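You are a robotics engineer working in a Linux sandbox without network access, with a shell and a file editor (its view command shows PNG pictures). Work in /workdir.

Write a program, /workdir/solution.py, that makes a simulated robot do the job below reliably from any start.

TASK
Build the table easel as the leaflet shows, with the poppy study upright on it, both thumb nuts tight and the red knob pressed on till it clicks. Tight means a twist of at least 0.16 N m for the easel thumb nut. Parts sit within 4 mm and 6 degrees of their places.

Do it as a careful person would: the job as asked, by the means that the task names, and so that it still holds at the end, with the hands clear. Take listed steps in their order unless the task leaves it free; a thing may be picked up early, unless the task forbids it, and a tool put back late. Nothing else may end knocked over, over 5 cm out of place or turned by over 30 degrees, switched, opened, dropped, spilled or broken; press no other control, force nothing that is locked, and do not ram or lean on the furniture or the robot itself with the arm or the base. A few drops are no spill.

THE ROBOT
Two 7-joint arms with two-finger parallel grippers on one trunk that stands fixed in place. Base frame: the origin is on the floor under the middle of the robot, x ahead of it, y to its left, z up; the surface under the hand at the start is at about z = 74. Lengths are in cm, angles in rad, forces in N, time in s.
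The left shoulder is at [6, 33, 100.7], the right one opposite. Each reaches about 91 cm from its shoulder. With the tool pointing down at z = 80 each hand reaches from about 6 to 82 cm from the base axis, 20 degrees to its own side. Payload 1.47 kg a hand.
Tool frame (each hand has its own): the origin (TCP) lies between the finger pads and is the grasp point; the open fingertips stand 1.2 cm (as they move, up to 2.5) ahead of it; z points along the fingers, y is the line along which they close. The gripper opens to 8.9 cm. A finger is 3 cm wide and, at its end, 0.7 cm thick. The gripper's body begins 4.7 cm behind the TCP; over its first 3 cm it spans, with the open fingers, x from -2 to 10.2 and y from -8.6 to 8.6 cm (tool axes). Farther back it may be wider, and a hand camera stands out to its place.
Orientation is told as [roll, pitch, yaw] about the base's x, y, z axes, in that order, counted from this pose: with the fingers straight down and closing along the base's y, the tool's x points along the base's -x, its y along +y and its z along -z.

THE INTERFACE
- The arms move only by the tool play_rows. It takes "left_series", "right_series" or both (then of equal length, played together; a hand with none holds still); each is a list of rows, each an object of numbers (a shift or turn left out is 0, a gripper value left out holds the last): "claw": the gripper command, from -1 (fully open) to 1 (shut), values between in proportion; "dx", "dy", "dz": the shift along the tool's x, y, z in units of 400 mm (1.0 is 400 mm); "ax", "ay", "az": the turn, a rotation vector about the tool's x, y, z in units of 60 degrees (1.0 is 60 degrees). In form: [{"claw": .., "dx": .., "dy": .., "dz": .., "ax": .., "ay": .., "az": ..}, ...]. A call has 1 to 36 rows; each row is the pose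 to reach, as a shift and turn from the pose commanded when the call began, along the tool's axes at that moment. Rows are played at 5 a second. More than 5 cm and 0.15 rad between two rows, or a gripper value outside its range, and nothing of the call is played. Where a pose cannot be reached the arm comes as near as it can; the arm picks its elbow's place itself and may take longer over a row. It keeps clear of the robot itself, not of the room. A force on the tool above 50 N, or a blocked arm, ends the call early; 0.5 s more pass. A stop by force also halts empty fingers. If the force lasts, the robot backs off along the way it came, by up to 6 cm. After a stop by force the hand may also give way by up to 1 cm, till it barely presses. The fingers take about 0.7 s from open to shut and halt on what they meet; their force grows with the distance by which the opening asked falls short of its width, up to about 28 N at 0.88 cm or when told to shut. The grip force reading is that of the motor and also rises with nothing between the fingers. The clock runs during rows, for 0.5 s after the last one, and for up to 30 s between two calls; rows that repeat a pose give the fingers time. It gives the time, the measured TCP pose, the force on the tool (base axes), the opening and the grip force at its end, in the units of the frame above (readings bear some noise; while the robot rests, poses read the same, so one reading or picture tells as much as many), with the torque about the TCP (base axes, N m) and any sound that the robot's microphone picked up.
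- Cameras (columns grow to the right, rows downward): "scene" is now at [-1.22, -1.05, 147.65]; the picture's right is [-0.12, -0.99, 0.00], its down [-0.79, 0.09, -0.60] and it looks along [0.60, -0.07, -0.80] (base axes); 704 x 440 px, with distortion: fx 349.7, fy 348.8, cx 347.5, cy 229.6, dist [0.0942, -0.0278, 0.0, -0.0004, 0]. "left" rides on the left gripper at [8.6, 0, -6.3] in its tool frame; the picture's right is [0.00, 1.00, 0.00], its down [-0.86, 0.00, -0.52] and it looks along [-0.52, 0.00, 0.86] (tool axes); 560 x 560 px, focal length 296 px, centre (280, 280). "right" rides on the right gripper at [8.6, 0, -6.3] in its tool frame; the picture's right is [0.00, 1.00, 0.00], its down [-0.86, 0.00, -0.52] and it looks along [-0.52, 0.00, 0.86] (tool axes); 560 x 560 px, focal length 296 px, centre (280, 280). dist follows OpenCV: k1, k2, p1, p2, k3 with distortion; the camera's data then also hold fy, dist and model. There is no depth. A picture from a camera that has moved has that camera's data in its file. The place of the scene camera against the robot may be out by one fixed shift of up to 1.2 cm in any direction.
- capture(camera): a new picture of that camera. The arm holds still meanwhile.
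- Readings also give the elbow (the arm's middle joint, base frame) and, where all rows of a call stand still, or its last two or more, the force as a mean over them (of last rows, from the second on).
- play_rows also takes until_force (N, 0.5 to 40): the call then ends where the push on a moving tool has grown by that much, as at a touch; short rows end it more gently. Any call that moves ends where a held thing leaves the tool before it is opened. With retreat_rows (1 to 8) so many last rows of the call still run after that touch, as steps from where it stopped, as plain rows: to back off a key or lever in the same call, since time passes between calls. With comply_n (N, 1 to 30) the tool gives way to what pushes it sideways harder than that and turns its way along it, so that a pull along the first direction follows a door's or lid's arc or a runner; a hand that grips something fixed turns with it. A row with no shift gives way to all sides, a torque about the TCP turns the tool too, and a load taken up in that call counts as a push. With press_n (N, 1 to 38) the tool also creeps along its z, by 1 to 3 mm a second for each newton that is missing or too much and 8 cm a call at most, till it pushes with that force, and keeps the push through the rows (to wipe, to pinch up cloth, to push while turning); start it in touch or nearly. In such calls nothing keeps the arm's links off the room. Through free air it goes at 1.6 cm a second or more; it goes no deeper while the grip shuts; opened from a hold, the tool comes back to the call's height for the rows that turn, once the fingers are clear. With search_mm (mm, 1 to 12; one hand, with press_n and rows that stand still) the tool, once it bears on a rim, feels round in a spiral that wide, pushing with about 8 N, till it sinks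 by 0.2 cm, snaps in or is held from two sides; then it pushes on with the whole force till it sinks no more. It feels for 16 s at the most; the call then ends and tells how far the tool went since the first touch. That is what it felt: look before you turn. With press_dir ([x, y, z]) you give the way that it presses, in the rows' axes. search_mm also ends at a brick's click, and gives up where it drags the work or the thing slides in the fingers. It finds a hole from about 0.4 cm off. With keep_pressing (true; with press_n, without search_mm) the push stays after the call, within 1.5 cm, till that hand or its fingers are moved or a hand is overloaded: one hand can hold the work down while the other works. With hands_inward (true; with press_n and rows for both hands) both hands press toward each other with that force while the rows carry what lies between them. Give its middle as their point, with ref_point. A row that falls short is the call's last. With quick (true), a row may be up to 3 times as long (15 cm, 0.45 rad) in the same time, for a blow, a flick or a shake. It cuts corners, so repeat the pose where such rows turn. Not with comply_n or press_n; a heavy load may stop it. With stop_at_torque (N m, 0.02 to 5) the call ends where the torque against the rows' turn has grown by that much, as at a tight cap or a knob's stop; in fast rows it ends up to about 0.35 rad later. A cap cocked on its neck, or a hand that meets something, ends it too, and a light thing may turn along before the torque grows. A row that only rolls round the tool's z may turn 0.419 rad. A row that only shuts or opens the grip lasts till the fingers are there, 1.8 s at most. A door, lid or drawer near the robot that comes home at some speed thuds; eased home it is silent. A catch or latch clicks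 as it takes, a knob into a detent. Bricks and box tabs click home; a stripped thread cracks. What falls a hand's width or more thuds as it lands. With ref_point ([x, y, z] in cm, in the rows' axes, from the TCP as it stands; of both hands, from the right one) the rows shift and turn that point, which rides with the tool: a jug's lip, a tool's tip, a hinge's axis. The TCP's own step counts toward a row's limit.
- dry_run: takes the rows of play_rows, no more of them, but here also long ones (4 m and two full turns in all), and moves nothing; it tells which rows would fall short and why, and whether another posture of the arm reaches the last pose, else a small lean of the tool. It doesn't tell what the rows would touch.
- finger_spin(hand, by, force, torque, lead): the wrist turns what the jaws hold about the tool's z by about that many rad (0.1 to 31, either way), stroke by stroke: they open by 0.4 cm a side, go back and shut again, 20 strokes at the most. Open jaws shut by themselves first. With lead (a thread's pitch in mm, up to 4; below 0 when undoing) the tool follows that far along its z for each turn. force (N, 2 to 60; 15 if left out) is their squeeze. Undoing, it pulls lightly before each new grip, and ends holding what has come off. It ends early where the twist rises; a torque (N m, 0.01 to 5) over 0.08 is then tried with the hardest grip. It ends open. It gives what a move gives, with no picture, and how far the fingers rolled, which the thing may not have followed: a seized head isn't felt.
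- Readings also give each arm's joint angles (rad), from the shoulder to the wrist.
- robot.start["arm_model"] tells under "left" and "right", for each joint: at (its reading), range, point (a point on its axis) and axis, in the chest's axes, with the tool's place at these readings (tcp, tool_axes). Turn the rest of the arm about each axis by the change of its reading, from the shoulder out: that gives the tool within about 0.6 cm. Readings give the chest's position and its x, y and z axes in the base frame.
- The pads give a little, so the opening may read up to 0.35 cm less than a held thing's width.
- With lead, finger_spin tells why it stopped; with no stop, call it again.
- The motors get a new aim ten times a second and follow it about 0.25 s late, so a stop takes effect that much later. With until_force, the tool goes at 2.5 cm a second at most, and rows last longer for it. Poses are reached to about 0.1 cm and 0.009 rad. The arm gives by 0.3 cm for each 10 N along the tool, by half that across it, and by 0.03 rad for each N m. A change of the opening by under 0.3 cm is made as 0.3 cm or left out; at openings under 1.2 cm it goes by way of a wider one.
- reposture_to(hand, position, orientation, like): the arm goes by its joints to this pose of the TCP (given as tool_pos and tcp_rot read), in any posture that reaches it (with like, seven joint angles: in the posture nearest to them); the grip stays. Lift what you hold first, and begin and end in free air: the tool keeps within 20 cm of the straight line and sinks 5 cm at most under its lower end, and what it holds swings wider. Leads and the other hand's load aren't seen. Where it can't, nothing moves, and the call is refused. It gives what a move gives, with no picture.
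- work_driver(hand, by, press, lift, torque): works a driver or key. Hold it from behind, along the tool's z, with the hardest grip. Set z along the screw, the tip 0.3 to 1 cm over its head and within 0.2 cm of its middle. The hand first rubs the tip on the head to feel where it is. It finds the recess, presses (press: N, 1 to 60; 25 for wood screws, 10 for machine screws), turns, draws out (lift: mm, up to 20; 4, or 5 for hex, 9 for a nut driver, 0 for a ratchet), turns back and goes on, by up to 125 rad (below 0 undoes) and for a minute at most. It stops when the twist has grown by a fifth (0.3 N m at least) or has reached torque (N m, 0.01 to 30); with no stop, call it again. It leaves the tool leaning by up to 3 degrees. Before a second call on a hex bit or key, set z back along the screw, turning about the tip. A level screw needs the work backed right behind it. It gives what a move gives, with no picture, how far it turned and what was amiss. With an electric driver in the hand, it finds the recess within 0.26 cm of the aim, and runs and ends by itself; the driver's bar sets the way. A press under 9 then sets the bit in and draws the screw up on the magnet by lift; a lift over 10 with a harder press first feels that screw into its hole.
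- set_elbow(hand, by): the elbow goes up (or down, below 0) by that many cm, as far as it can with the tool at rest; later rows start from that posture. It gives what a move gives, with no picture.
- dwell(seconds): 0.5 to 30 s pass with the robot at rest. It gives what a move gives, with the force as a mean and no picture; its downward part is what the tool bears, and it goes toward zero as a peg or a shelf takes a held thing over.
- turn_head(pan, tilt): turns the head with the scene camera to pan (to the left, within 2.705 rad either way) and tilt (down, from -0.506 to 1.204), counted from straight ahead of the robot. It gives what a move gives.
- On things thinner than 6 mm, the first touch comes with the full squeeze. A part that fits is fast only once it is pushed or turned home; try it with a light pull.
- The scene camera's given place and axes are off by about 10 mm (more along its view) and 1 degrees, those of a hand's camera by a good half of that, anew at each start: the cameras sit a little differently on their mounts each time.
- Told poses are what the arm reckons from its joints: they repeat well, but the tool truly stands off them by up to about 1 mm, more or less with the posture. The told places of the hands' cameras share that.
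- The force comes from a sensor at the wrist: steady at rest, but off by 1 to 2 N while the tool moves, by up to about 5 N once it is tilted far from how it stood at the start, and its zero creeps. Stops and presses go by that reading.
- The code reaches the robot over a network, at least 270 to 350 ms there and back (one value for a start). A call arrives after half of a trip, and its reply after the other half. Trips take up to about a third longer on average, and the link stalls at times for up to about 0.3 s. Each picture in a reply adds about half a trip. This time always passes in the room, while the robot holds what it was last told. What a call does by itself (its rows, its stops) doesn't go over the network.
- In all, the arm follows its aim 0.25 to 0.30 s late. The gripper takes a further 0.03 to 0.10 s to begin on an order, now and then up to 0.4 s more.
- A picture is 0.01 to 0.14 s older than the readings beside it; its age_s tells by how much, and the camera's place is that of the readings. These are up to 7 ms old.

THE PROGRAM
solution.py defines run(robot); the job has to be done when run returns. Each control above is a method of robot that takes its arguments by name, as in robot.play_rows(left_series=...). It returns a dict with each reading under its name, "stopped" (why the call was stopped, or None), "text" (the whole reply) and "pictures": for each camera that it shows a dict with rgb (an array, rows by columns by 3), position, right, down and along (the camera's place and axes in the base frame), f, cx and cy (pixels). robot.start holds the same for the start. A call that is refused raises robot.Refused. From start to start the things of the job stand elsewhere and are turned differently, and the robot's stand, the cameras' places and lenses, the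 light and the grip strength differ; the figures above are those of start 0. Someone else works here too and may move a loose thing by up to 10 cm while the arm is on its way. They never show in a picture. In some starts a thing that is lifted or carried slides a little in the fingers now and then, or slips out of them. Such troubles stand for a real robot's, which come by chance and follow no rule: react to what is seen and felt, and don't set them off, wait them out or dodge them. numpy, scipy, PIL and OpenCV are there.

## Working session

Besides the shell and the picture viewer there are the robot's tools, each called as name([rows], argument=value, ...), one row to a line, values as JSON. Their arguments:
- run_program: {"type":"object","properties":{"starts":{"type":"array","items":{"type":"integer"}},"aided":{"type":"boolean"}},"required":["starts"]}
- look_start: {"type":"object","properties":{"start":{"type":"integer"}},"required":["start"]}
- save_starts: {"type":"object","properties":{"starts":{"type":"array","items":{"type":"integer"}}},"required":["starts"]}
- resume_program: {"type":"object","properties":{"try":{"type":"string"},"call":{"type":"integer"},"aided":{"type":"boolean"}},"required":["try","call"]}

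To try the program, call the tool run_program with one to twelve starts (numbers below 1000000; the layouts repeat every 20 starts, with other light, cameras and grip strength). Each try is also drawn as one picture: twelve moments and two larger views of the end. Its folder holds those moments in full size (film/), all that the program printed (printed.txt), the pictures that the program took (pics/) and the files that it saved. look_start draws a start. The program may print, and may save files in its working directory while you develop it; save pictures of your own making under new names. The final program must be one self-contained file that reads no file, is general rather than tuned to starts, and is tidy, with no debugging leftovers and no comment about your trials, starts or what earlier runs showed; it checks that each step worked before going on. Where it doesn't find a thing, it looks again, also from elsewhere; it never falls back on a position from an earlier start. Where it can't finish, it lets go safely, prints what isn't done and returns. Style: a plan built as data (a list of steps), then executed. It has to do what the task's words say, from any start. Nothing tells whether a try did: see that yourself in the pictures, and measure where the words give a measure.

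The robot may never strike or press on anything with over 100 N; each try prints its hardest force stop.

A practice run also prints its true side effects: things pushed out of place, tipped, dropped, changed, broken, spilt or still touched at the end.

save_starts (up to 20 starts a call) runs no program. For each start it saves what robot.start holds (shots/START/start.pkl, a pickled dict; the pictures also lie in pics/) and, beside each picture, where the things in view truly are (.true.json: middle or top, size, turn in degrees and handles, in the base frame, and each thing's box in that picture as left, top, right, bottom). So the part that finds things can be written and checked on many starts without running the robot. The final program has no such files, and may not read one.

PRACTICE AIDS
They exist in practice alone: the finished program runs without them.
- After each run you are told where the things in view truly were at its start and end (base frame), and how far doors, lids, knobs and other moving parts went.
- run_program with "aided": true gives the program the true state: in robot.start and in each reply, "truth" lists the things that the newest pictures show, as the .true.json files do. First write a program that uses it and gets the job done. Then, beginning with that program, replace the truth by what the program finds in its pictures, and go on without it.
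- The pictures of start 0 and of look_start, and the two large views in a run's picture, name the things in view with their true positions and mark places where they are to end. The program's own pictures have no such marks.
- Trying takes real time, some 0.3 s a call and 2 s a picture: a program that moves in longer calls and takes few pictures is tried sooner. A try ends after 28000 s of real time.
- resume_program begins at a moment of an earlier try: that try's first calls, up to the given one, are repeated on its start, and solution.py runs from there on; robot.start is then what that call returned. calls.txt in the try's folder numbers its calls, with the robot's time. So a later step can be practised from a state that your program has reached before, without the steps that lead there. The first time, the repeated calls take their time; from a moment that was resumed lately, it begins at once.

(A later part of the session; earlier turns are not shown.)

```bash
cd /workdir && cat src/i_handle.py
```

```text
# ---------------------------------------------------------------------------- handling parts

class Handler(Mover):
    """Finds loose parts, takes them up and sets them down."""
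    ABOVE = pose(0.35 * Z)    # a part is planned to be set down so much higher than it will be
    work_room = Boxes()       # where parts are better not set down

    def look(self, *arms):
        return [arm.capture(self.other(arm)) for arm in arms]

    def overview(self, arm, spots):
        """Pictures from above; each spot is the camera's position and the hand's yaw and lean."""
        views = []
        for position, yaw, lean in spots:
            T = pose(axes=DOWN) @ turn(Z, yaw) @ turn(Y, lean)
            tools = np.array([shift(*(position - (T @ CAMERA)[:3, 3]))
                              @ T @ turn(Z, slack) for slack in (0, 0.4, -0.4)])
            q, costs = self.postures(arm, tools, self.obstacles(arm))
            costs[arm.hand(WIDE_OPEN).gaps(tools, self.obstacles(arm)) < 2] = np.inf
            best = np.argmin(costs + (0, 1, 1))
            if costs[best] < np.inf and self.attempt_travel(arm, tools[best], q[best]):
                views += self.look(arm)
        return views

    def survey(self, aside=0.0):
        """Pictures of the whole table from both hands."""
        views = []
        for arm, y, side in zip(self.arms, (14, -30), (1, -1)):
            views += self.overview(arm, [((31, y + aside, 116), 0, 0.25),
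                                         ((44, y - aside, 116), side * PI / 2, 0.25),
                                         ((60, y + aside, 116), PI, 0.54)])
        return views

    def views_round(self, point):
        """Pictures of a place on the table from three sides, by an empty hand."""
        arm = min(self.arms, key=lambda arm: 100 * bool(arm.load)
                  + np.linalg.norm(point + 4 * Y - arm.linkage.shoulder))
        tall = any(np.linalg.norm((t.T[:3, 3] - point)[:2]) < 25 for t in self.scene.riders())
        height, out = 41 if tall else 32, (point - arm.linkage.shoulder) * (1, 1, 0)
        middle = arm.linkage.shoulder * (1, 1, 0) + unit(out) * np.clip(np.linalg.norm(out), 32, 58)
        bearing, spots = -np.arctan2(out[1], out[0]), []
        for swing, lean in ((PI, 0.54), (PI / 2, 0.3), (-PI / 2, 0.3)):
            side = (pose(axes=DOWN) @ turn(Z, bearing + swing))[:3, 0]
            spots.append((middle + (TABLE + height) * Z + side * (0.54 - lean) * height,
                          bearing + swing, lean))
        return self.overview(arm, spots)

    def take_stock(self):
        """Calibrates the cameras and finds everything, looking again for what is missing."""
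        scene, views = self.scene, []
        for aside in (0, 9, -9):
            views += self.survey(aside)
            if not scene.base.guess and scene.calibrate(views):
                for arm in self.arms[::-1]:
                    x, y = scene.base.T[:2, 3]
                    views += self.overview(arm, [((min(x - 3, 62), y, 106), PI, 0.54)])
                scene.calibrate(views)
            if scene.base.guess:
                scene.chart_table(views)
                scene.take_stock(views, anyhow=aside < 0)
                scene.refine(views)
                scene.chart_table(views)
            LOG("missing", [t.kind.name for t in scene.things if not t.guess])
            if len(scene.known()) == len(scene.things):
                return
        raise Trouble("not found: " + ", ".join(t.kind.name for t in scene.things if not t.guess))

    def relocate(self, thing, near):
        """Looks for a thing that is not where it was thought to be, and checks the others too."""
        scene, views = self.scene, self.look(*self.arms)
        for more, least in ((lambda: self.views_round(near), 0.67), (self.survey, 0.6),
                            (lambda: self.survey(9), 0.5)):
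            views += more()
            if scene.find(thing, views, True, least):
                LOG("found again:", thing.kind.name, thing.T[:3, 3], thing.T[2, :3], thing.level)
                return scene.review(views, [thing])
        raise Trouble(f"the {thing.kind.name} cannot be found")

    # ---- taking up

    def wishes(self, kind, below=np.inf):
        """The pairs of arm and grip for a kind of part, with their costs, up to some cost."""
        return {(arm, grip): grip.cost
                for arm in self.arms for grip in kind.grips if grip.cost < below}

    def picks(self, thing, wishes, gone=()):
        """Stances for taking a thing where it is, if some others were gone. A grip that has
        failed on it costs more."""
        parts = [thing.T @ T for T in thing.kind.turns]
        found = self.stances(wishes, parts, thing.exit, self.scene.boxes([thing, *gone]))
        for stance in found:
            stance.cost += thing.misses[stance.arm, stance.grip]
        return sorted(found, key=lambda stance: stance.cost)

    def grasp(self, thing, stance):
        """Closes the hand on a thing. If a look shows it elsewhere, it is only found again."""
        arm, grip = stance.arm, stance.grip
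        opening = grip.width + 2 * grip.play
        LOG("grasp", thing.kind.name, arm.side, (list(thing.kind.grips) + thing.makeshifts + [grip]).index(grip), round(stance.cost, 2), stance.T[:3, 3])
        self.travel(arm, stance.hover, stance.q, stance.sweep(), opening)
        least = 0.55 if thing.carrier else max(0.78 - 0.06 * thing.misses["unclear"], 0.55)
        if not self.scene.confirms(self.look(arm), thing, least) and not thing.carrier:
            thing.misses["unclear"] += 1
            self.relocate(thing, thing.T[:3, 3])
            return False
        part = thing.T @ thing.kind.turns[stance.tag]
        if thing.kind.axis is not None:
            part = pose(part[:3, 3], aligned(stance.T @ inv(grip.T), part, thing.kind.axis))
        goal = part @ grip.T
        LOG("off by", gap(goal, stance.T))
        if (gap(goal, stance.T) > np.array([1.0, 0.2])).any():
            return False
        way = stance.hover[:3, 3] - stance.T[:3, 3]
        sides = hand_boxes(opening + 2).at(along(goal, way, [0.35, 0.6]))
        near = 1 if sides.touch(self.scene.boxes([thing]), 0.5) or not thing.level else 0.6
        arm.move(pose(near * way) @ goal, opening=opening)
        arm.move(goal, step=0.5, until_force=5)
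        if gap(goal, arm.tool)[0] < 0.3 and self.still_there(arm, thing):
            if grip.dip:
                arm.move(goal @ shift(0, 0, grip.dip), step=0.07, until_force=2)
            arm.set_fingers(0)
            if -0.5 < arm.opening - grip.width < 0.3:
                thing.set(inv(arm.tool) @ part, arm, shift(0, 0, finger_reach(grip.width) - 0.7))
                arm.load, arm.grip, arm.clicked = thing, grip, False
                return True
            arm.set_fingers(opening)
        LOG("missed")
        thing.misses[arm, grip] += 1
        arm.move(pose(way) @ goal)
        if not thing.carrier:
            self.scene.find(thing, self.views_round(thing.T[:3, 3]), True, 0.6)
        return False

    def still_there(self, arm, thing):
        """Whether a last look from between the open fingers leaves no doubt about the thing."""
        seen, nudge = self.scene.sightings(thing, self.look(arm)), Guess(cm=0.1, rad=0.01)
        seen[0].chain = seen[0].chain + [nudge]
        fit(seen, [nudge])
        LOG("still there", len(seen[0]), support(seen), SHOW([seen[0].view], seen))
        return len(seen[0]) < 40 or support(seen) > 0.45

    def take(self, thing, stance):
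        """Grasps and lifts a thing, and sees how it sits in the fingers."""
        arm, way = stance.arm, thing.exit
        if not self.grasp(thing, stance):
            return False
        arm.move(pose(unit(way)) @ arm.aim, pose(way) @ arm.aim)
        self.check_load(arm)
        return True

    def check_load(self, arm, *others, earlier=()):
        """Measures the held thing anew, with any things that it is to meet; gives the sightings
        of those."""
        if not arm.holds():
            raise Trouble(f"the {arm.load.kind.name} is no longer in the fingers")
        views = self.look(arm, self.other(arm)) if others else self.look(arm)
        places = [thing.T for thing in others]
        _, *seen = self.scene.measure(views, [arm.load, *others], earlier)
        guess = arm.load.guess
        LOG("in hand", to_twist(inv(guess.nominal) @ guess.T))
        if (gap(guess.nominal, guess.T) > np.array([0.25, 0.04])).any():
            guess.settle((1, 0, 1, 0, 1, 0))
        for thing, sightings, T in zip(others, seen, places):
            if gap(T, thing.T)[0] > 1.5 or in_view(sightings) and support(sightings) < 0.45:
                raise Trouble(f"the {thing.kind.name} is not where it was")
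        return sum(seen, [])

    # ---- setting down

    def held(self, arm):
        """The grip that the hand has on its load, as last seen."""
        return Grip(inv(arm.load.local), arm.grip.width, 0, arm.grip.play)

    def let_go(self, arm):
        arm.load, arm.engaged = None, False
        arm.set_fingers(min(arm.grip.width + 2 * arm.grip.play, WIDE_OPEN))
        self.withdraw(arm, 1.5)

    def set_down(self, arm, stance):
        """Carries the load to a stance over the table and leaves it there."""
        thing = arm.load
        self.travel(arm, stance.hover, stance.q, stance.sweep())
        part = inv(self.ABOVE) @ stance.T @ inv(stance.grip.T)
        self.check_load(arm)
        goal = part @ inv(thing.local)
        arm.move(pose(0.7 * thing.LIFT) @ goal)
        if not arm.move(pose(0.8 * Z) @ goal, step=0.5, until_force=5):
            raise Trouble(f"something is in the way of the {thing.kind.name}")
        arm.move(pose(-0.3 * Z) @ goal, step=0.12, until_force=2.5)
        thing.set(part)
        thing.misses.clear()
        self.let_go(arm)

    def spots(self, thing, keep_out, rest):
        """Free places for a thing in holders and on the table, the likeliest to serve first."""
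        scene, kind = self.scene, thing.kind
        x, y = np.mgrid[scene.near_edge + 3:78:3, -51:40:3].reshape(2, -1)
        points = np.column_stack([x, y, np.full(len(x), TABLE)])
        reach = np.min([np.linalg.norm((points - arm.linkage.shoulder)[:, :2], axis=1)
                        for arm in self.arms], 0)
        cost = (0.03 * np.linalg.norm(points - thing.T[:3, 3], axis=1) + ((reach - 46) / 14) ** 2
                + 2 * np.exp((scene.near_edge - x) / 7))
        yaws = [0] if kind.stands_round(rest) else np.arange(12) * PI / 6
        places = np.array([pose(p) @ turn(Z, yaw) for p in points for yaw in yaws])
        poses, body = places @ rest, kind.shape.body
        gaps = np.minimum(body.gaps(poses, scene.boxes([thing])), body.gaps(poses, keep_out) + 1.0)
        a, b, _ = abs(body.at(rest).corners()).max((0, 1)) + 2
        floor = np.mgrid[-a:a:int(2 * a) * 1j, -b:b:int(2 * b) * 1j, 0:1].reshape(3, -1)
        cells = Chart.cells((places[:, :3, :3] @ floor + places[:, :3, 3:]).transpose(0, 2, 1))
        cells = np.clip(cells, 0, np.array(Chart.SIZE) - 1)
        free = scene.bare[cells[..., 0], cells[..., 1]].all(1) & (gaps > 1.3)
        cost = np.repeat(cost, len(yaws)) + 0.5 * (3 - gaps) + self.random.uniform(0, 0.6, len(poses))
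        order = np.argsort(cost + 3 * (body.gaps(poses, self.work_room) < 0))
        return scene.free_slots(thing) + list(poses[order[free[order]]])

    def putting(self, thing, nows, laters, keep_out):
        """A stance, if there is one, for setting a thing down with one of the wishes in nows, such
        that one of those in laters can take it up again. If none of nows can set it down the
        usual way up, it is laid on a side from which another grip can."""
        kind, turns, things = thing.kind, thing.kind.turns, self.scene.boxes([thing])
        size, rests = 24 if len(turns) < 8 else 4, kind.rests[:1]
        if not kind.suited(nows, rests[0]):
            laters = kind.suited(self.wishes(kind), rests[0])
            rests = [rest for rest in kind.rests if kind.suited(nows, rest) and kind.suited(laters, rest)]
        for rest in rests:
            spots = self.spots(thing, keep_out, rest)
            for first in range(0, min(len(spots), 16 * size), size):
                parts = np.array([T @ spin for T in spots[first:first + size] for spin in turns])
                puts, again = self.stances(nows, self.ABOVE @ parts, thing.LIFT, things), {}
                for s in self.stances(laters, parts, thing.LIFT, things)[::-1] if puts else []:
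                    again[s.tag // len(turns)] = s.cost + laters[s.arm, s.grip]
                options = [(s.cost + nows[s.arm, s.grip] + again[s.tag // len(turns)], s)
                           for s in puts if s.tag // len(turns) in again]
                if options:
                    return min(options, key=lambda option: option[0])[1]
        return None

    def hand_over(self, arm, wanted):
        """Passes the load to the other hand, in the air and in one of the wanted grips; tells
        whether there was a way to."""
        thing, taker, obstacles = arm.load, self.other(arm), self.obstacles(arm)
        holder = hand_boxes(arm.opening + 2 * arm.grip.play).at(along(SAME, -Z, (0, 3)))
        parts = [pose((40, 0, 116), R) @ pose(-thing.kind.middle)
                 for R in Rotation.from_quat(self.random.normal(size=(80, 4))).as_matrix()]
        tools, options = parts @ inv(thing.local), []
        q, costs = self.postures(arm, tools, obstacles)
        costs[arm.hand().gaps(tools, obstacles + self.trunk) < 3] = np.inf
        wanted = [grip for who, grip in wanted if who is taker and not taker.load]
        for grip, (tag, spin) in itertools.product(wanted, enumerate(thing.kind.turns)):
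            sweep = hand_boxes(grip.width + 2 * grip.play).at(spin @ along(grip.T, -grip.T[:3, 2], (0, 3, 7)))
            if len(options) < 300 and not sweep.at(thing.local).touch(holder, 0.3):
                goals = parts @ spin @ grip.T
                hovers = goals @ shift(0, 0, -7)
                postures, total = self.postures(taker, hovers, obstacles)
                total += costs + grip.cost
                total[sweep.gaps(parts, obstacles + self.trunk) < 2] = np.inf
                options += [(k, Stance(taker, grip, goals[k], hovers[k], postures[k], total[k], tag))
                            for k in np.flatnonzero(total < np.inf)]
        for k, stance in sorted(options, key=lambda option: option[1].cost)[:60]:
            links = arm.linkage.links(q[k][None]), taker.linkage.links(stance.q[None])
            if stance.sweep().touch(links[0], 2.5) or links[1].touch(holder.at(tools[k]), 2.5):
                continue
            LOG("hand over", thing.kind.name)
            with contextlib.suppress(NoWay):
                arm.engaged = False
                self.travel(arm, tools[k], q[k])
                arm.engaged = True
                if not self.grasp(thing, stance):
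                    break
                self.let_go(arm)
                return True
        arm.engaged = False
        return False

    def set_aside(self, arm, laters, keep_out=Boxes()):
        """Sets the load down where one of the wishes in laters, or else any, can take it again.
        If this hand cannot, the other one does."""
        thing = arm.load
        for holder in (arm, self.other(arm)):
            if holder is arm or self.hand_over(arm, self.wishes(thing.kind, SPARE)):
                for wishes in (laters, self.wishes(thing.kind)):
                    stance = self.putting(thing, {(holder, self.held(holder)): 0}, wishes, keep_out)
                    if stance:
                        return self.set_down(holder, stance)
        raise Trouble(f"the {thing.kind.name} can be neither set down nor handed over")

    def regrip(self, arm, wanted):
        """Brings the load nearer to being held in one of the wanted ways."""
        kind = arm.load.kind
        stance = self.putting(arm.load, {(arm, self.held(arm)): 0}, wanted, Boxes())
        if stance:
            self.set_down(arm, stance)
        elif not (self.hand_over(arm, wanted) or self.hand_over(arm, self.wishes(kind, SPARE))):
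            self.set_aside(arm, wanted)

    def take_up(self, thing, laters, keep_out=Boxes(), waiting=()):
        """Takes up a loose thing, best in a grip that can set it down for one of the wishes in
        laters, and gives the arm. Loose parts that hem it in go first, but not those that are
        themselves waiting for it."""
        waiting = [thing, *waiting]
        for _ in range(5):
            wishes = list(itertools.product(self.arms, thing.kind.grips + thing.makeshifts))
            picks = {(s.arm, s.grip): s for s in self.picks(thing, wishes)[::-1]}
            if not picks:
                hemmed = self.picks(thing, wishes, set(self.scene.movable()) - set(waiting))
                if not hemmed:
                    thing.misses["hemmed in"] += 1
                    raise Trouble(f"no hand can get at the {thing.kind.name}")
                self.clear(hemmed[0].sweep().grown(1.2), waiting)
                continue
            nows = {wish: s.cost for wish, s in sorted(picks.items(), key=lambda p: p[1].cost)[:8]}
            put = self.putting(thing, nows, laters, keep_out)
            pick = picks[(put.arm, put.grip) if put else next(iter(nows))]
            if self.take(thing, pick):
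                return pick.arm
        raise Trouble(f"the {thing.kind.name} could not be taken up")

    def shift_thing(self, thing, keep_out, waiting=()):
        """Moves a loose part out of some room, to where it is easy to take up again."""
        laters = self.wishes(thing.kind, 0.5)
        self.set_aside(self.take_up(thing, laters, keep_out, waiting), laters, keep_out)

    def empty_hand(self, arm):
        if arm.load:
            self.set_aside(arm, self.wishes(arm.load.kind, 0.5))

    def clear(self, boxes, waiting=()):
        """Moves the loose parts that lie within the boxes to places outside them."""
        for thing in self.scene.movable():
            if thing not in waiting and thing.shape.hull.at(thing.T).touch(boxes):
                LOG("clearing", thing.kind.name)
                self.shift_thing(thing, boxes.grown(0.5), waiting)
```

```bash
cd /workdir && sed -n 1,330p src/j_build.py
```

```text
# ---------------------------------------------------------------------------- the plan

@dataclass(eq=False)
class Step:
    """One step of the leaflet.

    seat: the part's pose on the base. approach: where it comes from, in the base's axes.
    gates: the holes or posts that it meets on the way, each as a list of (point on the part,
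    name of an earlier step, point on that step's part). finish: the Builder method that brings it
    home through the last gate. way: its direction of travel, in its own axes. beyond: how far past
    its seat it is pushed to make sure that it bears; below 0 it is let go that much short of it.
    peek: a place beside the first gate from which the part hides nothing. otherwise: another way
    to the same end.
    """
    name: str
    kind: str
    seat: np.ndarray = None
    approach: tuple = ()
    gates: tuple = ()
    finish: str = "push_home"
    way: tuple = (0, 0, -1)
    beyond: float = 0.4
    peek: tuple = ()
    otherwise: "Step" = None


FOOT = 0.8           # height of the feet of everything that stands in the base
THREAD_PITCH = 1.0   # mm
NUT_TORQUE = 0.22    # N m, with a margin over the 0.16 that counts as tight
HOPELESS = 50        # the cost of a step that no hand can do
O = (0, 0, 0)
SIDES = (("right", 7.5), ("left", -7.5))


def pin_step(side, x, face, otherwise=None):
    """A pin that goes into an upright from the front (face -1) or from the back (face 1)."""
    return Step(f"{side} pin", "pin", shift(x, 2, FOOT + 5.6) @ HALF_TURN[face > 0],
                (0, 6.4 * face, 0), [[((0, 2.6, 0), f"{side} upright", (0, 0.8 * face, 5.63))]],
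                way=(0, 1, 0), beyond=0, otherwise=otherwise)


PLAN = [
    Step("base", "base"),
    *(Step(f"{side} upright", "upright", shift(x, 2, FOOT), (0, 0, 5.2),
           [[(O, "base", (x, 2, 2.8))]]) for side, x in SIDES),
    *(Step(f"{side} brace", "brace", shift(x, 4.825, FOOT), (0, 1.8, 5),
           [[((0, 0.225, 0), "base", (x, 5.05, 2.8))]]) for side, x in SIDES),
    *(pin_step(side, x, -1, pin_step(side, x, 1)) for side, x in SIDES),
    Step("ledge", "ledge", shift(0, 1.05, FOOT + 6), (0, 0, 16),
         [[((x, 0.95, 0), f"{side} upright", (0, 0, 17.3)) for side, x in SIDES]],
         beyond=-1.5, peek=(0, -3.5, 3.6)),
    Step("mast", "mast", shift(0, 2, FOOT), (0, 0, 10.7),
         [[(O, "ledge", (0, 0.95, 1.4))], [(O, "base", (0, 2, 2.8))]]),
    Step("cross rail", "rail", shift(0, 2, FOOT + 17.3), (0, 0, 9.3),
         [[(O, "mast", (0, 0, 23.6))],
          [((x, 0, 0), f"{side} upright", (0, 0, 19.7)) for side, x in SIDES]], peek=(0, -3, 2)),
    *(Step(f"{side} washer", "washer", shift(x, 2, FOOT + 18.5), (0, 0, 4),
           [[(O, f"{side} upright", (0, 0, 19.7))]], beyond=-0.45) for side, x in SIDES),
    *(Step(f"{side} thumb nut", "nut", shift(x, 2, FOOT + 18.8), (0, 0, 4),
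           [[(O, f"{side} upright", (0, 0, 19.7))]], "screw_down") for side, x in SIDES),
    Step("poppy study", "study", shift(0, -0.62, FOOT + 7.42) @ turn(X, -0.08), (0, -2, 4),
         [[(O, "ledge", (0, -1.65, 2.2))]]),
    Step("top clamp", "clamp", shift(0, 1.5, FOOT + 20.5), (0, 0, 6.2),
         [[((0, 0.5, 0.6), "mast", (0, 0, 23.6))]]),
    Step("red knob", "knob", shift(0, 2, FOOT + 23.6), (0, 0, 3.6),
         [[(O, "mast", (0, 0, 24.4))]], "click_on"),
    Step("water pot", "pot", shift(-7, -5, FOOT), (0, -1, 5), [[(O, "base", (-7, -5, 2.8))]]),
    Step("brush beaker", "beaker", shift(7, -5, FOOT), (0, -1, 5), [[(O, "base", (7, -5, 2.8))]]),
]


# ---------------------------------------------------------------------------- building

def flat(x, y, yaw):
    """A pose on the table, or an array of them."""
    T = np.tile(SAME, np.shape(x) + (1, 1))
    T[..., :3, :3] = Rotation.from_rotvec(np.multiply.outer(yaw, Z)).as_matrix()
    T[..., 0, 3], T[..., 1, 3], T[..., 2, 3] = x, y, TABLE
    return T


class Thrust:
    """A held part on its way through a gate. Depths count from the gate's mouth."""
    STANDOFF = -0.45
    INSIDE = 0.35

    def __init__(self, arm, at_gate, way):
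        self.arm, self.at_gate, self.way = arm, at_gate, way

    def depth(self, tool=None):
        return ((self.arm.tool if tool is None else tool) - self.at_gate)[:3, 3] @ self.way

    def past(self, depth):
        return self.depth() > depth or self.arm.clicked

    def at(self, depth, line):
        """The tool's pose at a depth, on the line through another pose."""
        return pose((depth - self.depth(line)) * self.way) @ line

    def push(self, depth, force, step=0.1, line=None):
        """Goes on to a depth, on its own line or another, unless the push grows by force."""
        line = self.arm.aim if line is None else line
        self.arm.move(self.at(self.depth(), line), self.at(depth, line), step=step, until_force=force)
        LOG("pushed", round(self.depth(), 2), "of", round(depth, 2))
        return self.depth()

    def probe(self, depth, enough, force, radii, line, step=0.1):
        """Backs off and pushes again, on lines round the given one, till it gets deep enough."""
        side = unit(np.cross(self.way, (1, 2, 3)))
        for radius in radii:
            for angle in np.linspace(0, 2 * PI, int(45 * radius) + 1, endpoint=False):
                if self.past(enough):
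                    return
                self.arm.move(self.at(self.depth() - 0.3, self.arm.aim))
                self.push(depth, force, step, pose(radius * moved(turn(self.way, angle), side)) @ line)

    def enter(self, rubbing):
        """Gets the part in. If the rim stops it, it rubs or hops round till it finds the hole."""
        if 0.1 < self.push(0.6, 3, line=self.at_gate) < 0.5:
            self.push(0.7, 4)
        if not rubbing:
            self.probe(0.6, self.INSIDE, 3, (0.12, 0.24), self.at_gate)
        elif not self.past(self.INSIDE):
            self.arm.press(self.way, 8, search_mm=3)
            LOG("felt", self.arm.tool[:3, 3] - self.at_gate[:3, 3])
        return self.past(self.INSIDE)

    def slide(self, depth, enough, force, step=0.1):
        """Pushes on to a depth. A part that binds too soon is pushed harder if the table backs
        that, and then eased this way and that."""
        if not self.past(depth - 0.05):
            self.push(depth, force, step)
        if not self.past(enough):
            self.push(depth, force * (1 + abs(self.way[2])), step)
        self.probe(depth, enough, force, [0.08], self.arm.aim, step)
        return self.past(enough - 0.3)


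class Builder(Handler):
    """Carries out the steps of the plan."""
    WORK_ROOM = Boxes.of(((-16, -20, 0), (16, 14, 9)))

    def __init__(self, robot):
        super().__init__(robot, Scene())
        self.built = {}
        self.site = None
        self.scene.base.seat = SAME

    # ---- the base is turned side-on to the robot, so that one hand has each of its faces

    def base_tracks(self, goals):
        """Ways for the base to the goals, as rows of (x, y, yaw), each with a cost."""
        T = self.scene.base.T
        start, share = np.r_[T[:2, 3], yaw_of(T)], np.linspace(0, 1, 9)[1:, None]
        for goal in goals:
            for dx, dy, turned in [(None, None, 0.5), (0, 5, 0), (0, -5, 0)] + list(
                    itertools.product((-8, -4), (-4, 0, 4), (0, 0.3))):
                via = (start + goal) / 2 if dx is None else start + (dx, dy, turned * (goal - start)[2])
                length = np.linalg.norm((via - start)[:2]) + np.linalg.norm((goal - via)[:2])
                yield (0.05 * length + 0.3 * (dx is not None),
                       np.vstack([start + share * (via - start), via + share * (goal - via)]))

    def best_tracks(self, goals):
        """For each goal the way that disturbs the fewest parts and no fixture, and its cost."""
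        scene, base = self.scene, self.scene.base
        costs, tracks = map(np.array, zip(*self.base_tracks(goals)))
        swept = base.shape.hull.at(flat(*tracks.reshape(-1, 3).T))
        for thing in scene.known([base] + scene.riders()):
            boxes = thing.shape.body.at(thing.T)
            now = base.shape.hull.at(base.T).clearance(boxes)[0]
            gaps = swept.clearance(boxes, 2).reshape(len(tracks), -1)
            costs += (gaps.min(1) < min(1.0, now - 0.2)) * (3 if thing in scene.movable() else 100)
        overhang = scene.near_edge - (swept.middle - swept.extent())[:, 0].reshape(len(tracks), -1)
        costs += 100 * (overhang[:, -1] > -0.5)
        best = costs.reshape(len(goals), -1).argmin(1) + np.arange(len(goals)) * len(costs) // len(goals)
        return tracks[best], costs[best]

    def stages(self, base):
        """The steps that remain, each with what is then in the way if the base has this pose:
        the fixtures and the easel so far."""
        scene, easel = self.scene, self.scene.base.shape.hull.at(base)
        gone = scene.movable() + [scene.base]
        for step in PLAN[1:]:
            gone = gone + scene.every(step.kind)
            if step.name not in self.built:
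                yield step, scene.boxes(gone) + easel
            easel += KINDS[step.kind].shape.hull.at(base @ step.seat)

    def rehearse(self, site):
        """How awkward the remaining steps would be for the arms with the base at a site."""
        costs = [self.easiest(step, flat(*site), boxes)[0] for step, boxes in self.stages(flat(*site))]
        LOG("rehearsed", site, round(sum(costs), 1), np.round(costs, 1))
        return sum(costs)

    def make_room(self):
        """Moves the parts that would be much harder to take up once the easel stands beside them."""
        stages = [(step.kind, boxes) for step, boxes in self.stages(self.scene.base.T)]
        for thing in self.scene.movable():
            kind, parts = thing.kind, thing.T @ np.array(thing.kind.turns)
            if thing.shape.hull.at(thing.T).touch(self.work_room):
                now, then = (min((s.cost for s in self.stances(self.wishes(kind), parts, thing.exit, boxes)),
                                 default=HOPELESS) for boxes in (stages[0][1], dict(stages)[kind.name]))
                if then > now + 2.5:
                    LOG("making room", kind.name, now, then)
                    self.shift_thing(thing, self.work_room)

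    def choose_site(self):
        """A place for the base at which the hands can do every step."""
        sites = np.array(list(itertools.product(np.arange(44, 60, 2.5), np.arange(-16, 9, 3.0),
                                                (-0.3, -0.15, 0, 0.15, 0.3))))
        costs = self.best_tracks(sites)[1]
        promise, tried = costs + (((sites - (51, -6, 0)) / (6, 7, 0.25)) ** 2).sum(1), []
        while promise.min() < 100 and len(tried) < (4 if min(tried, default=[99])[0] < HOPELESS else 14):
            k = promise.argmin()
            tried.append((costs[k] + self.rehearse(sites[k]), k))
            promise += 4 * np.exp(-(((sites - sites[k]) / (3, 3.5, 0.18)) ** 2).sum(1))
        if not tried:
            raise Trouble("there is no room to turn the base")
        return sites[min(tried)[1]]

    def drag(self, track):
        """Drags the base along as much of the track as one grip allows."""
        base, options = self.scene.base, []
        obstacles = self.scene.room() + self.scene.boxes([base] + self.scene.riders())
        for stance in self.picks(base, self.wishes(base.kind)):
            linkage, tools = stance.arm.linkage, track @ stance.grip.T
            hand = hand_boxes(stance.grip.width + 2 * stance.grip.play)
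            gaps = hand.gaps(tools, obstacles)
            q, count = linkage.follow(stance.q[None], stance.T[None])[0], 0
            for tool, room in zip(tools, gaps):
                q, reached = linkage.follow(q, tool[None], 5)
                if (not reached[0] or room < 0.4 or linkage.strain(q)[0][0] > 2
                        or linkage.links(q).touch(obstacles, 1.5)):
                    break
                count += 1
            options.append((stance.cost - 5 * count / len(track), count, stance))
        _, count, stance = min([o for o in options if o[1]] or [(0, 0, None)], key=lambda o: o[0])
        if not count:
            raise Trouble("no hand can get at the base")
        arm = stance.arm
        swept = hand_boxes(WIDE_OPEN).at(track[:count] @ stance.grip.T)
        if self.other(arm).boxes().touch(swept.grown(12)):
            self.retire(self.other(arm), swept.grown(6))
        if self.grasp(base, stance):
            LOG("drag", count, "of", len(track))
            try:
                lifted = [pose(0.12 * Z) @ T @ inv(base.local) for T in track[:count]]
                arm.play(arm.path(pose(0.12 * Z) @ arm.aim, *lifted, step=1.8)
                         + [pose(-0.12 * Z) @ lifted[-1]])
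            finally:
                T = arm.tool @ inv(stance.grip.T)
                base.set(flat(*T[:2, 3], yaw_of(T)))
                self.let_go(arm)
            arm.move(pose(base.LIFT / 2) @ arm.aim)
            self.spread(arm)
            if not self.scene.confirms(self.look(arm), base):
                self.relocate(base, base.T[:3, 3])

    def base_serves(self, step):
        """Whether the base is at its site, or near enough to it for a step."""
        scene, off = self.scene, np.array(gap(self.scene.base.T, flat(*self.site)))
        return (off < (1.2, 0.08)).all() or (
            (off < (3, 0.2)).all() and step.seat is not None
            and self.easiest(step, scene.base.T, scene.boxes(scene.loose()))[0] < HOPELESS)

    def place_base(self, step):
        """Brings the base to its site, or back there if it has strayed."""
        base = self.scene.base
        if self.site is None:
            self.site = self.choose_site()
            self.work_room = self.WORK_ROOM.at(flat(*self.site))
        for _ in range(7):
            if self.base_serves(step):
                return
            for arm in self.arms:
                self.empty_hand(arm)
            tracks, costs = self.best_tracks([self.site])
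            LOG("base track", costs[0], tracks[0][[7, 15]])
            if costs[0] > 100:
                self.site = None
                raise Trouble("the base's way is blocked")
            self.clear(base.shape.hull.grown(0.75).at(flat(*tracks[0].T)))
            self.drag(flat(*tracks[0].T))
        raise Trouble("the base could not be turned")

    # ---- fetching a part

    def seatings(self, step, wishes, base, things):
        """Stances for putting a part in its place. An arm that reaches round to the other arm's
        side of the easel leaves that little room to watch from."""
        seat = base @ step.seat @ pose(min(step.beyond, 0) * np.array(step.way))
        found = self.stances(wishes, [seat @ T for T in KINDS[step.kind].turns],
                             base[:3, :3] @ step.approach, things)
        for s in found:
            wrist = moved(s.T, -22 * Z) - seat[:3, 3]
            s.cost += 0.15 * max(-wrist[1] * np.sign(s.arm.linkage.shoulder[1]), 0)
        return sorted(found, key=lambda stance: stance.cost)

    def easiest(self, step, base, things):
        """How awkward a step is, and the way of doing it that is least so. What comes from a
        holder has to go in as it is taken."""
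        kind, options = KINDS[step.kind], []
        wishes = self.wishes(kind, SPARE)
        if self.scene.slots(kind):
            wishes = {(s.arm, s.grip) for thing in self.scene.loose() if thing.kind is kind
                      for s in self.picks(thing, wishes)} or wishes
        for way in filter(None, (step, step.otherwise)):
            found = self.seatings(way, wishes, base, things)
            options.append((found[0].cost + (way is not step) if found else HOPELESS, way))
        return min(options, key=lambda option: option[0])

    def fetch(self, step):
        """Gets the step's part into a hand so that it can be put in place; gives that stance."""
        scene, kind = self.scene, KINDS[step.kind]
        fitting = self.wishes(kind, SPARE)

        def seatings(wishes, without):
            return self.seatings(step, wishes, scene.base.T, scene.boxes(without))

        for _ in range(12):
            arm = next((arm for arm in self.arms if arm.load), None)
            if arm and arm.load.kind is not kind:
                self.empty_hand(arm)
                continue
            if arm and arm.grip.cost < SPARE:
                held = self.held(arm)
                as_meant = (gap(held.T, arm.grip.T) < np.array([0.45, 0.1])).all()
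                for grip in [held] + [arm.grip] * bool(as_meant):
                    for stance in seatings([(arm, grip)], [arm.load]):
                        return stance
```

```bash
cd /workdir && sed -n 330,645p src/j_build.py
```

```text
                        return stance
            things = [arm.load] if arm else [t for t in scene.loose() if t.kind is kind]
            ranks = [(t.misses["hemmed in"], t.level) for t in things]    # a tumbled one goes first
            things = [t for t, rank in zip(things, ranks) if rank == min(ranks)]
            finals = {(s.arm, s.grip): s.cost for s in seatings(fitting, things[:1])[::-1]}
            if not finals:
                blocked = seatings(fitting, scene.movable() + things)
                if not blocked:
                    self.site = None
                    raise Trouble("no hand reaches the place")
                if arm:
                    self.empty_hand(arm)
                self.clear(blocked[0].sweep().grown(1.2))
            elif arm:
                LOG("regrip", kind.name)
                self.regrip(arm, finals)
            else:
                options = [(s.cost + finals[s.arm, s.grip], thing, s)
                           for thing in things for s in self.picks(thing, finals)]
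                if options:
                    self.take(*min(options, key=lambda option: option[0])[1:])
                else:
                    LOG("relay", kind.name)
                    self.take_up(things[0], finals)
        raise Trouble(f"no {kind.name} could be taken up in a way that serves")

    # ---- lining it up by sight

    def gate_pose(self, step, gate):
        """The pose in which the part just meets a gate: square to the base, or to two posts."""
        hosts = [self.built[name].T for _, name, _ in gate]
        own = np.array([point for point, _, _ in gate], float)
        theirs = np.array([moved(T, point) for T, (_, _, point) in zip(hosts, gate)])
        axes = (self.scene.base.T @ step.seat)[:3, :3]
        if len(gate) > 1:
            up = unit(np.mean(hosts, 0)[:3, 2])
            back = unit(np.cross(up, theirs[0] - theirs[1]))
            axes = np.column_stack([np.cross(back, up), back, up])
        return pose(theirs.mean(0) - axes @ own.mean(0), axes)

    def hosts(self, gate):
        return list({self.built[name]: None for name in [n for _, n, _ in gate] + ["base"]})

    def blindness(self, tools, subjects, points, way):
        """How far, in cm, cameras on hands at these poses leave the part's place against its
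        hosts in doubt, across its way. Subjects are (shape, pose), the part first."""
        fixed = Boxes.join(shape.core.at(T) for shape, T in subjects) + self.scene.boxes(
            [arm.load for arm in self.arms if arm.load], "core")
        hands = Boxes.join(hand_boxes(opening).at(tool)[:-3] for tool, opening in tools)
        total = np.tile(np.eye(3) / 0.3 ** 2, (len(points), 1, 1))
        for tool, _ in tools:
            camera = tool @ CAMERA
            eye, known = camera[:3, 3], np.tile(np.eye(3), (2, len(points), 1, 1))
            for k, (shape, T) in enumerate(subjects):
                edge, tangents = shape.outline(moved(inv(T), eye), 0.03)
                edge, tangents = moved(T, edge), tangents @ T[:3, :3].T
                local = moved(inv(camera), edge)
                keep = (abs(local[:, :2]).max(1) < 0.85 * local[:, 2]) & ~(fixed + hands).hide(edge, eye)
                pull = unit(np.cross(tangents, edge - eye)) * 500 / np.linalg.norm(local, axis=1)[:, None]
                near = keep / (1 + (np.linalg.norm(edge - points[:, None], axis=2) / 3.5) ** 2)
                known[min(k, 1)] += np.einsum("pn,ni,nj->pij", near, pull, pull)
            depth = 0.012 * (points - eye)
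            total += np.linalg.inv(np.linalg.inv(known).sum(0) + depth[:, None] * depth[..., None])
        across = np.eye(3) - 0.9 * np.outer(way, way)
        return np.sqrt(np.einsum("ij,pji->p", across, np.linalg.inv(total)).max())

    def watch(self, step, gate, stance):
        """Brings the free hand's camera to where it best sees the part meet the gate."""
        arm, watcher = stance.arm, self.other(stance.arm)
        meeting = self.gate_pose(step, gate)
        way = meeting[:3, :3] @ step.way
        part = pose(Thrust.STANDOFF * way) @ meeting
        holder = part @ arm.load.kind.turns[stance.tag] @ inv(arm.load.local)
        points = moved(meeting, [point for point, _, _ in gate])
        subjects = [(arm.load.shape, part)] + [(host.shape, host.T) for host in self.hosts(gate)]
        taken = stance.sweep() + arm.boxes() + arm.load.shape.hull.at(part)
        spread = np.ptp(points, axis=0).max()

        def flaw(tool):
            return 40 * self.blindness([(holder, arm.opening), (tool, WIDE_OPEN)], subjects, points, way)

        if not self.take_viewpoint(watcher, points.mean(0), taken, flaw,
                                   reach=(14 + spread / 4, 24 + spread / 4)):
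            self.retire(watcher, taken)

    def sight(self, step, gate, stance, earlier=()):
        """Measures the part against a gate. Gives the thrust that takes it through, how far it is
        off that line in cm and rad, and the sightings of the gate's hosts."""
        arm, own = stance.arm, [point for point, _, _ in gate]
        seen = self.check_load(arm, *self.hosts(gate), earlier=earlier)
        meeting = self.gate_pose(step, gate)
        part = arm.load.T @ inv(arm.load.kind.turns[stance.tag])
        thrust = Thrust(arm, meeting @ inv(part) @ arm.tool, meeting[:3, :3] @ step.way)
        aside = np.linalg.norm(np.cross(moved(inv(meeting) @ part, own) - own, step.way), axis=1)
        LOG("line up", (moved(inv(meeting) @ part, own) - own).round(3).tolist(), to_twist(inv(meeting) @ part)[3:])
        return thrust, np.array([aside.max(), gap(meeting, part)[1]]), seen

    def line_up(self, step, gate, stance):
        """Brings the part to just before a gate and gives its thrust through that."""
        arm, earlier = stance.arm, []
        if step.peek and gate is step.gates[0]:
            part = arm.load.T @ inv(arm.load.kind.turns[stance.tag])
            goal = self.gate_pose(step, gate) @ pose(step.peek) @ inv(part) @ arm.tool
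            arm.move(pose(max(goal[2, 3] - arm.aim[2, 3], 0) * Z) @ arm.aim, goal, step=2)
        for attempt in range(7):
            thrust, off, seen = self.sight(step, gate, stance, earlier)
            earlier = earlier or seen
            if ((off < np.array((0.11, 0.025)) * (1 + 0.19 * attempt)).all()
                    and abs(thrust.depth() - thrust.STANDOFF) < 0.3):
                return thrust
            if thrust.depth() > thrust.STANDOFF + 0.2:
                thrust.push(thrust.STANDOFF, 8, 0.5)
            thrust.push(thrust.STANDOFF, 6, 0.5, thrust.at_gate)
        raise Trouble(f"the {step.kind} cannot be lined up")

    # ---- bringing it home by feel

    def enter(self, step, gate, stance):
        """Gets the part into a gate and gives its thrust. Rubbing suits the firm base; the other
        parts stand loose and would be dragged along by it. A level push that misses the hole only
        shoves the easel along, so it is checked by sight."""
        for attempt in range(3):
            self.watch(step, gate, stance)
            thrust = self.line_up(step, gate, stance)
            inside = thrust.enter(step.way[2] != 0 and (gate[0][1] == "base") != (attempt == 1))
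            if inside and not step.way[2]:
                thrust.push(1.0, 4)
                thrust = self.sight(step, gate, stance)[0]
                inside = thrust.past(0.55)
            if inside:
                return thrust
            thrust.push(thrust.STANDOFF, 10, 0.3)
        raise Trouble(f"the {step.kind} does not go in")

    def push_home(self, step, stance):
        """Slides the part through its last gate to its seat."""
        point, name, host_point = step.gates[-1][0]
        travel = moved(step.seat, point) - moved(self.built[name].seat, host_point)
        home = travel @ step.seat[:3, :3] @ step.way + min(step.beyond, 0)
        thrust = self.enter(step, step.gates[-1], stance)
        if not ((home < thrust.depth() + 0.9 or thrust.slide(home - 0.5, home - 0.7, 5, 0.35))
                and thrust.slide(home + max(step.beyond, 0), home - 0.25, 4)):
            raise Trouble(f"the {step.kind} is stuck on its way")
        LOG("left", home - thrust.depth())

    def screw_down(self, step, stance):
        """Sets the nut on its stud and turns it till it is tight."""
        arm, nut = stance.arm, stance.arm.load
        self.watch(step, step.gates[-1], stance)
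        thrust = self.line_up(step, step.gates[-1], stance)
        if thrust.push(0.8, 3, line=thrust.at_gate) > 0.68:
            raise Trouble("the nut does not meet its stud")
        for _ in range(4):
            arm.command("finger_spin", hand=arm.side, by=31, lead=THREAD_PITCH, torque=NUT_TORQUE)
            arm.aim = arm.tool
            LOG("SPIN", arm.tool[:3, 3], arm.reply.get("fingers rolled"), arm.reply.get("strokes"), arm.reply.get("heard"))
            if "torque asked for" in (arm.reply["stopped"] or ""):
                return
            if "nothing" in (arm.reply["stopped"] or ""):
                break
        nut.set(step.seat, self.scene.base, step.seat)
        self.let_go(arm)
        if self.examine(step, nut):
            raise Impasse("the nut does not get tight")
        raise Trouble("the nut did not catch on its thread")

    def click_on(self, step, stance):
        """Presses the knob on, harder each time, till it is heard to click."""
        thrust = self.enter(step, step.gates[-1], stance)
        for force in (20, 30):
            if not stance.arm.clicked:
                thrust.push(2.2, force, 0.15)
                LOG("CLICK", stance.arm.tool[:3, 3], stance.arm.force, stance.arm.reply.get("heard"))
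        if not stance.arm.clicked:
            raise Trouble("the knob does not click")

    def put_in(self, step):
        """Fetches the step's part, puts it in its place and lets go; gives the part."""
        if step.otherwise:
            step = self.easiest(step, self.scene.base.T, self.scene.boxes(self.scene.loose()))[1]
        stance = self.fetch(step)
        arm, thing = stance.arm, stance.arm.load
        LOG("seating", arm.side, round(stance.cost, 2), step.approach)
        self.travel(arm, stance.hover, stance.q, stance.sweep())
        arm.engaged = True
        try:
            for gate in step.gates[:-1]:
                self.enter(step, gate, stance).slide(1.2, 0.9, 4)
            getattr(self, step.finish)(step, stance)
        except Trouble as trouble:
            LOG("TROUBLE in put_in", trouble)
            if not arm.load:
                raise
            way = (self.scene.base.T @ step.seat)[:3, :3] @ step.way
            Thrust(arm, stance.hover, way).push(0, 15, 0.5)
            if self.still_holds(arm):
                raise
            finished = step.finish == "push_home"
        else:
            finished = True
        thing.set(step.seat, self.scene.base, step.seat)
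        self.let_go(arm)
        self.spread(arm)
        if not self.examine(step, thing, finished):
            raise Trouble(f"the {step.kind} is not in its place")
        thing.seat, self.built[step.name] = step.seat, thing

    # ---- checking, and starting afresh

    def still_holds(self, arm):
        arm.play([arm.aim] * 3, 0)
        return arm.holds()

    def inspect(self, arm, thing):
        """A picture of a built-in part from a good place, if the arm can get to one."""
        base, middle = self.scene.base, moved(thing.T, thing.kind.middle)
        subjects = [(thing.shape, thing.T), (base.shape, base.T)]

        def flaw(tool):
            sight = unit((tool @ CAMERA)[:3, 3] - middle) @ thing.T[:3, :3]
            facing = max([sight @ normal for _, _, normal in thing.shape.marks], default=1)
            return (40 * self.blindness([(tool, WIDE_OPEN)], subjects, middle[None], 0 * Z)
                    + 10 * (facing < 0.4))

        there = self.take_viewpoint(arm, middle, self.other(arm).boxes(), flaw)
        return self.look(arm) if there else []

    def check_base(self):
        """Finds the base anew unless both cameras' pictures agree with it; gives pictures."""
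        base, views = self.scene.base, self.look(*self.arms)
        if not in_view(self.scene.sightings(base, views)) or self.scene.confirms(views, base):
            return views
        self.relocate(base, base.T[:3, 3])
        return self.look(*self.arms)

    def examine(self, step, thing, finished=True):
        """Tells whether a part that was let go at its seat sits there. If not, it counts as loose:
        where it was seen or, if it was not seen, in an unknown place."""
        scene, views, helpers = self.scene, self.check_base(), list(self.arms)
        while True:
            seen = scene.measure(views, [thing, scene.base])[0]
            share, home = support(seen), thing.kind.like(thing.local, step.seat, 0.3, 0.12)
            LOG("seated", step.name, to_twist(inv(step.seat) @ thing.local), "share", share, marked(seen), home)
            if share > 0.75 and home or not helpers:
                break
            thing.guess.T = thing.guess.nominal
            views += self.inspect(helpers.pop(), thing)
        if share < 0.52:
            thing.guess, thing.carrier = None, None
            return False
        if share < 0.65:
            thing.guess.T, home = thing.guess.nominal, True
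        if not (home and finished):
            way = (scene.base.T @ step.seat)[:3, :3] @ step.way
            thing.set(thing.T, level=False)
            thing.exit = way * min(scene.base.T[:3, :3] @ step.approach @ way, -6)
        return home and finished

    def recover(self, thorough):
        """Backs both hands off and finds out where things are after a mishap."""
        scene, near = self.scene, self.scene.base.T[:3, 3]
        for arm in self.arms:
            if arm.load and not self.still_holds(arm):
                near = arm.load.T[:3, 3]
                arm.load.guess, arm.load.carrier, arm.load = None, None, None
            arm.engaged = False
            self.withdraw(arm, 1.5)
            self.spread(arm)
        self.check_base()
        for thing in scene.things:
            if not thing.guess:
                self.relocate(thing, near)
        if thorough:
            scene.review(self.survey(), [])

    def do(self, step):
        """Carries out a step, starting it afresh after a mishap."""
        reasons = []
        while len(reasons) < 6:
            try:
                if reasons:
                    self.recover(thorough=reasons[-1] in reasons[:-1] or "astray" in reasons[-1])
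                self.place_base(step)
                if step.seat is None:
                    self.make_room()
                    self.built[step.name] = self.scene.base
                else:
                    self.put_in(step)
                return
            except Trouble as trouble:
                LOG("TROUBLE", trouble)
                reasons.append(str(trouble))
        raise Impasse(reasons[-1])

    def stand_down(self):
        """Sets down what the hands still hold and takes them clear of the work."""
        for action, arm in itertools.product((self.empty_hand, self.retire), self.arms):
            arm.engaged = False
            with contextlib.suppress(Trouble):
                action(arm)


def run(robot):
    builder = Builder(robot)
    try:
        builder.take_stock()
        for step in PLAN:
            builder.do(step)
    except (Trouble, Impasse) as reason:
        print(f"Stopped: {reason}.")
    builder.stand_down()
    undone = [step.name for step in PLAN if step.name not in builder.built]
    print(f"Not done: {', '.join(undone)}." if undone else "The easel is built.")
```

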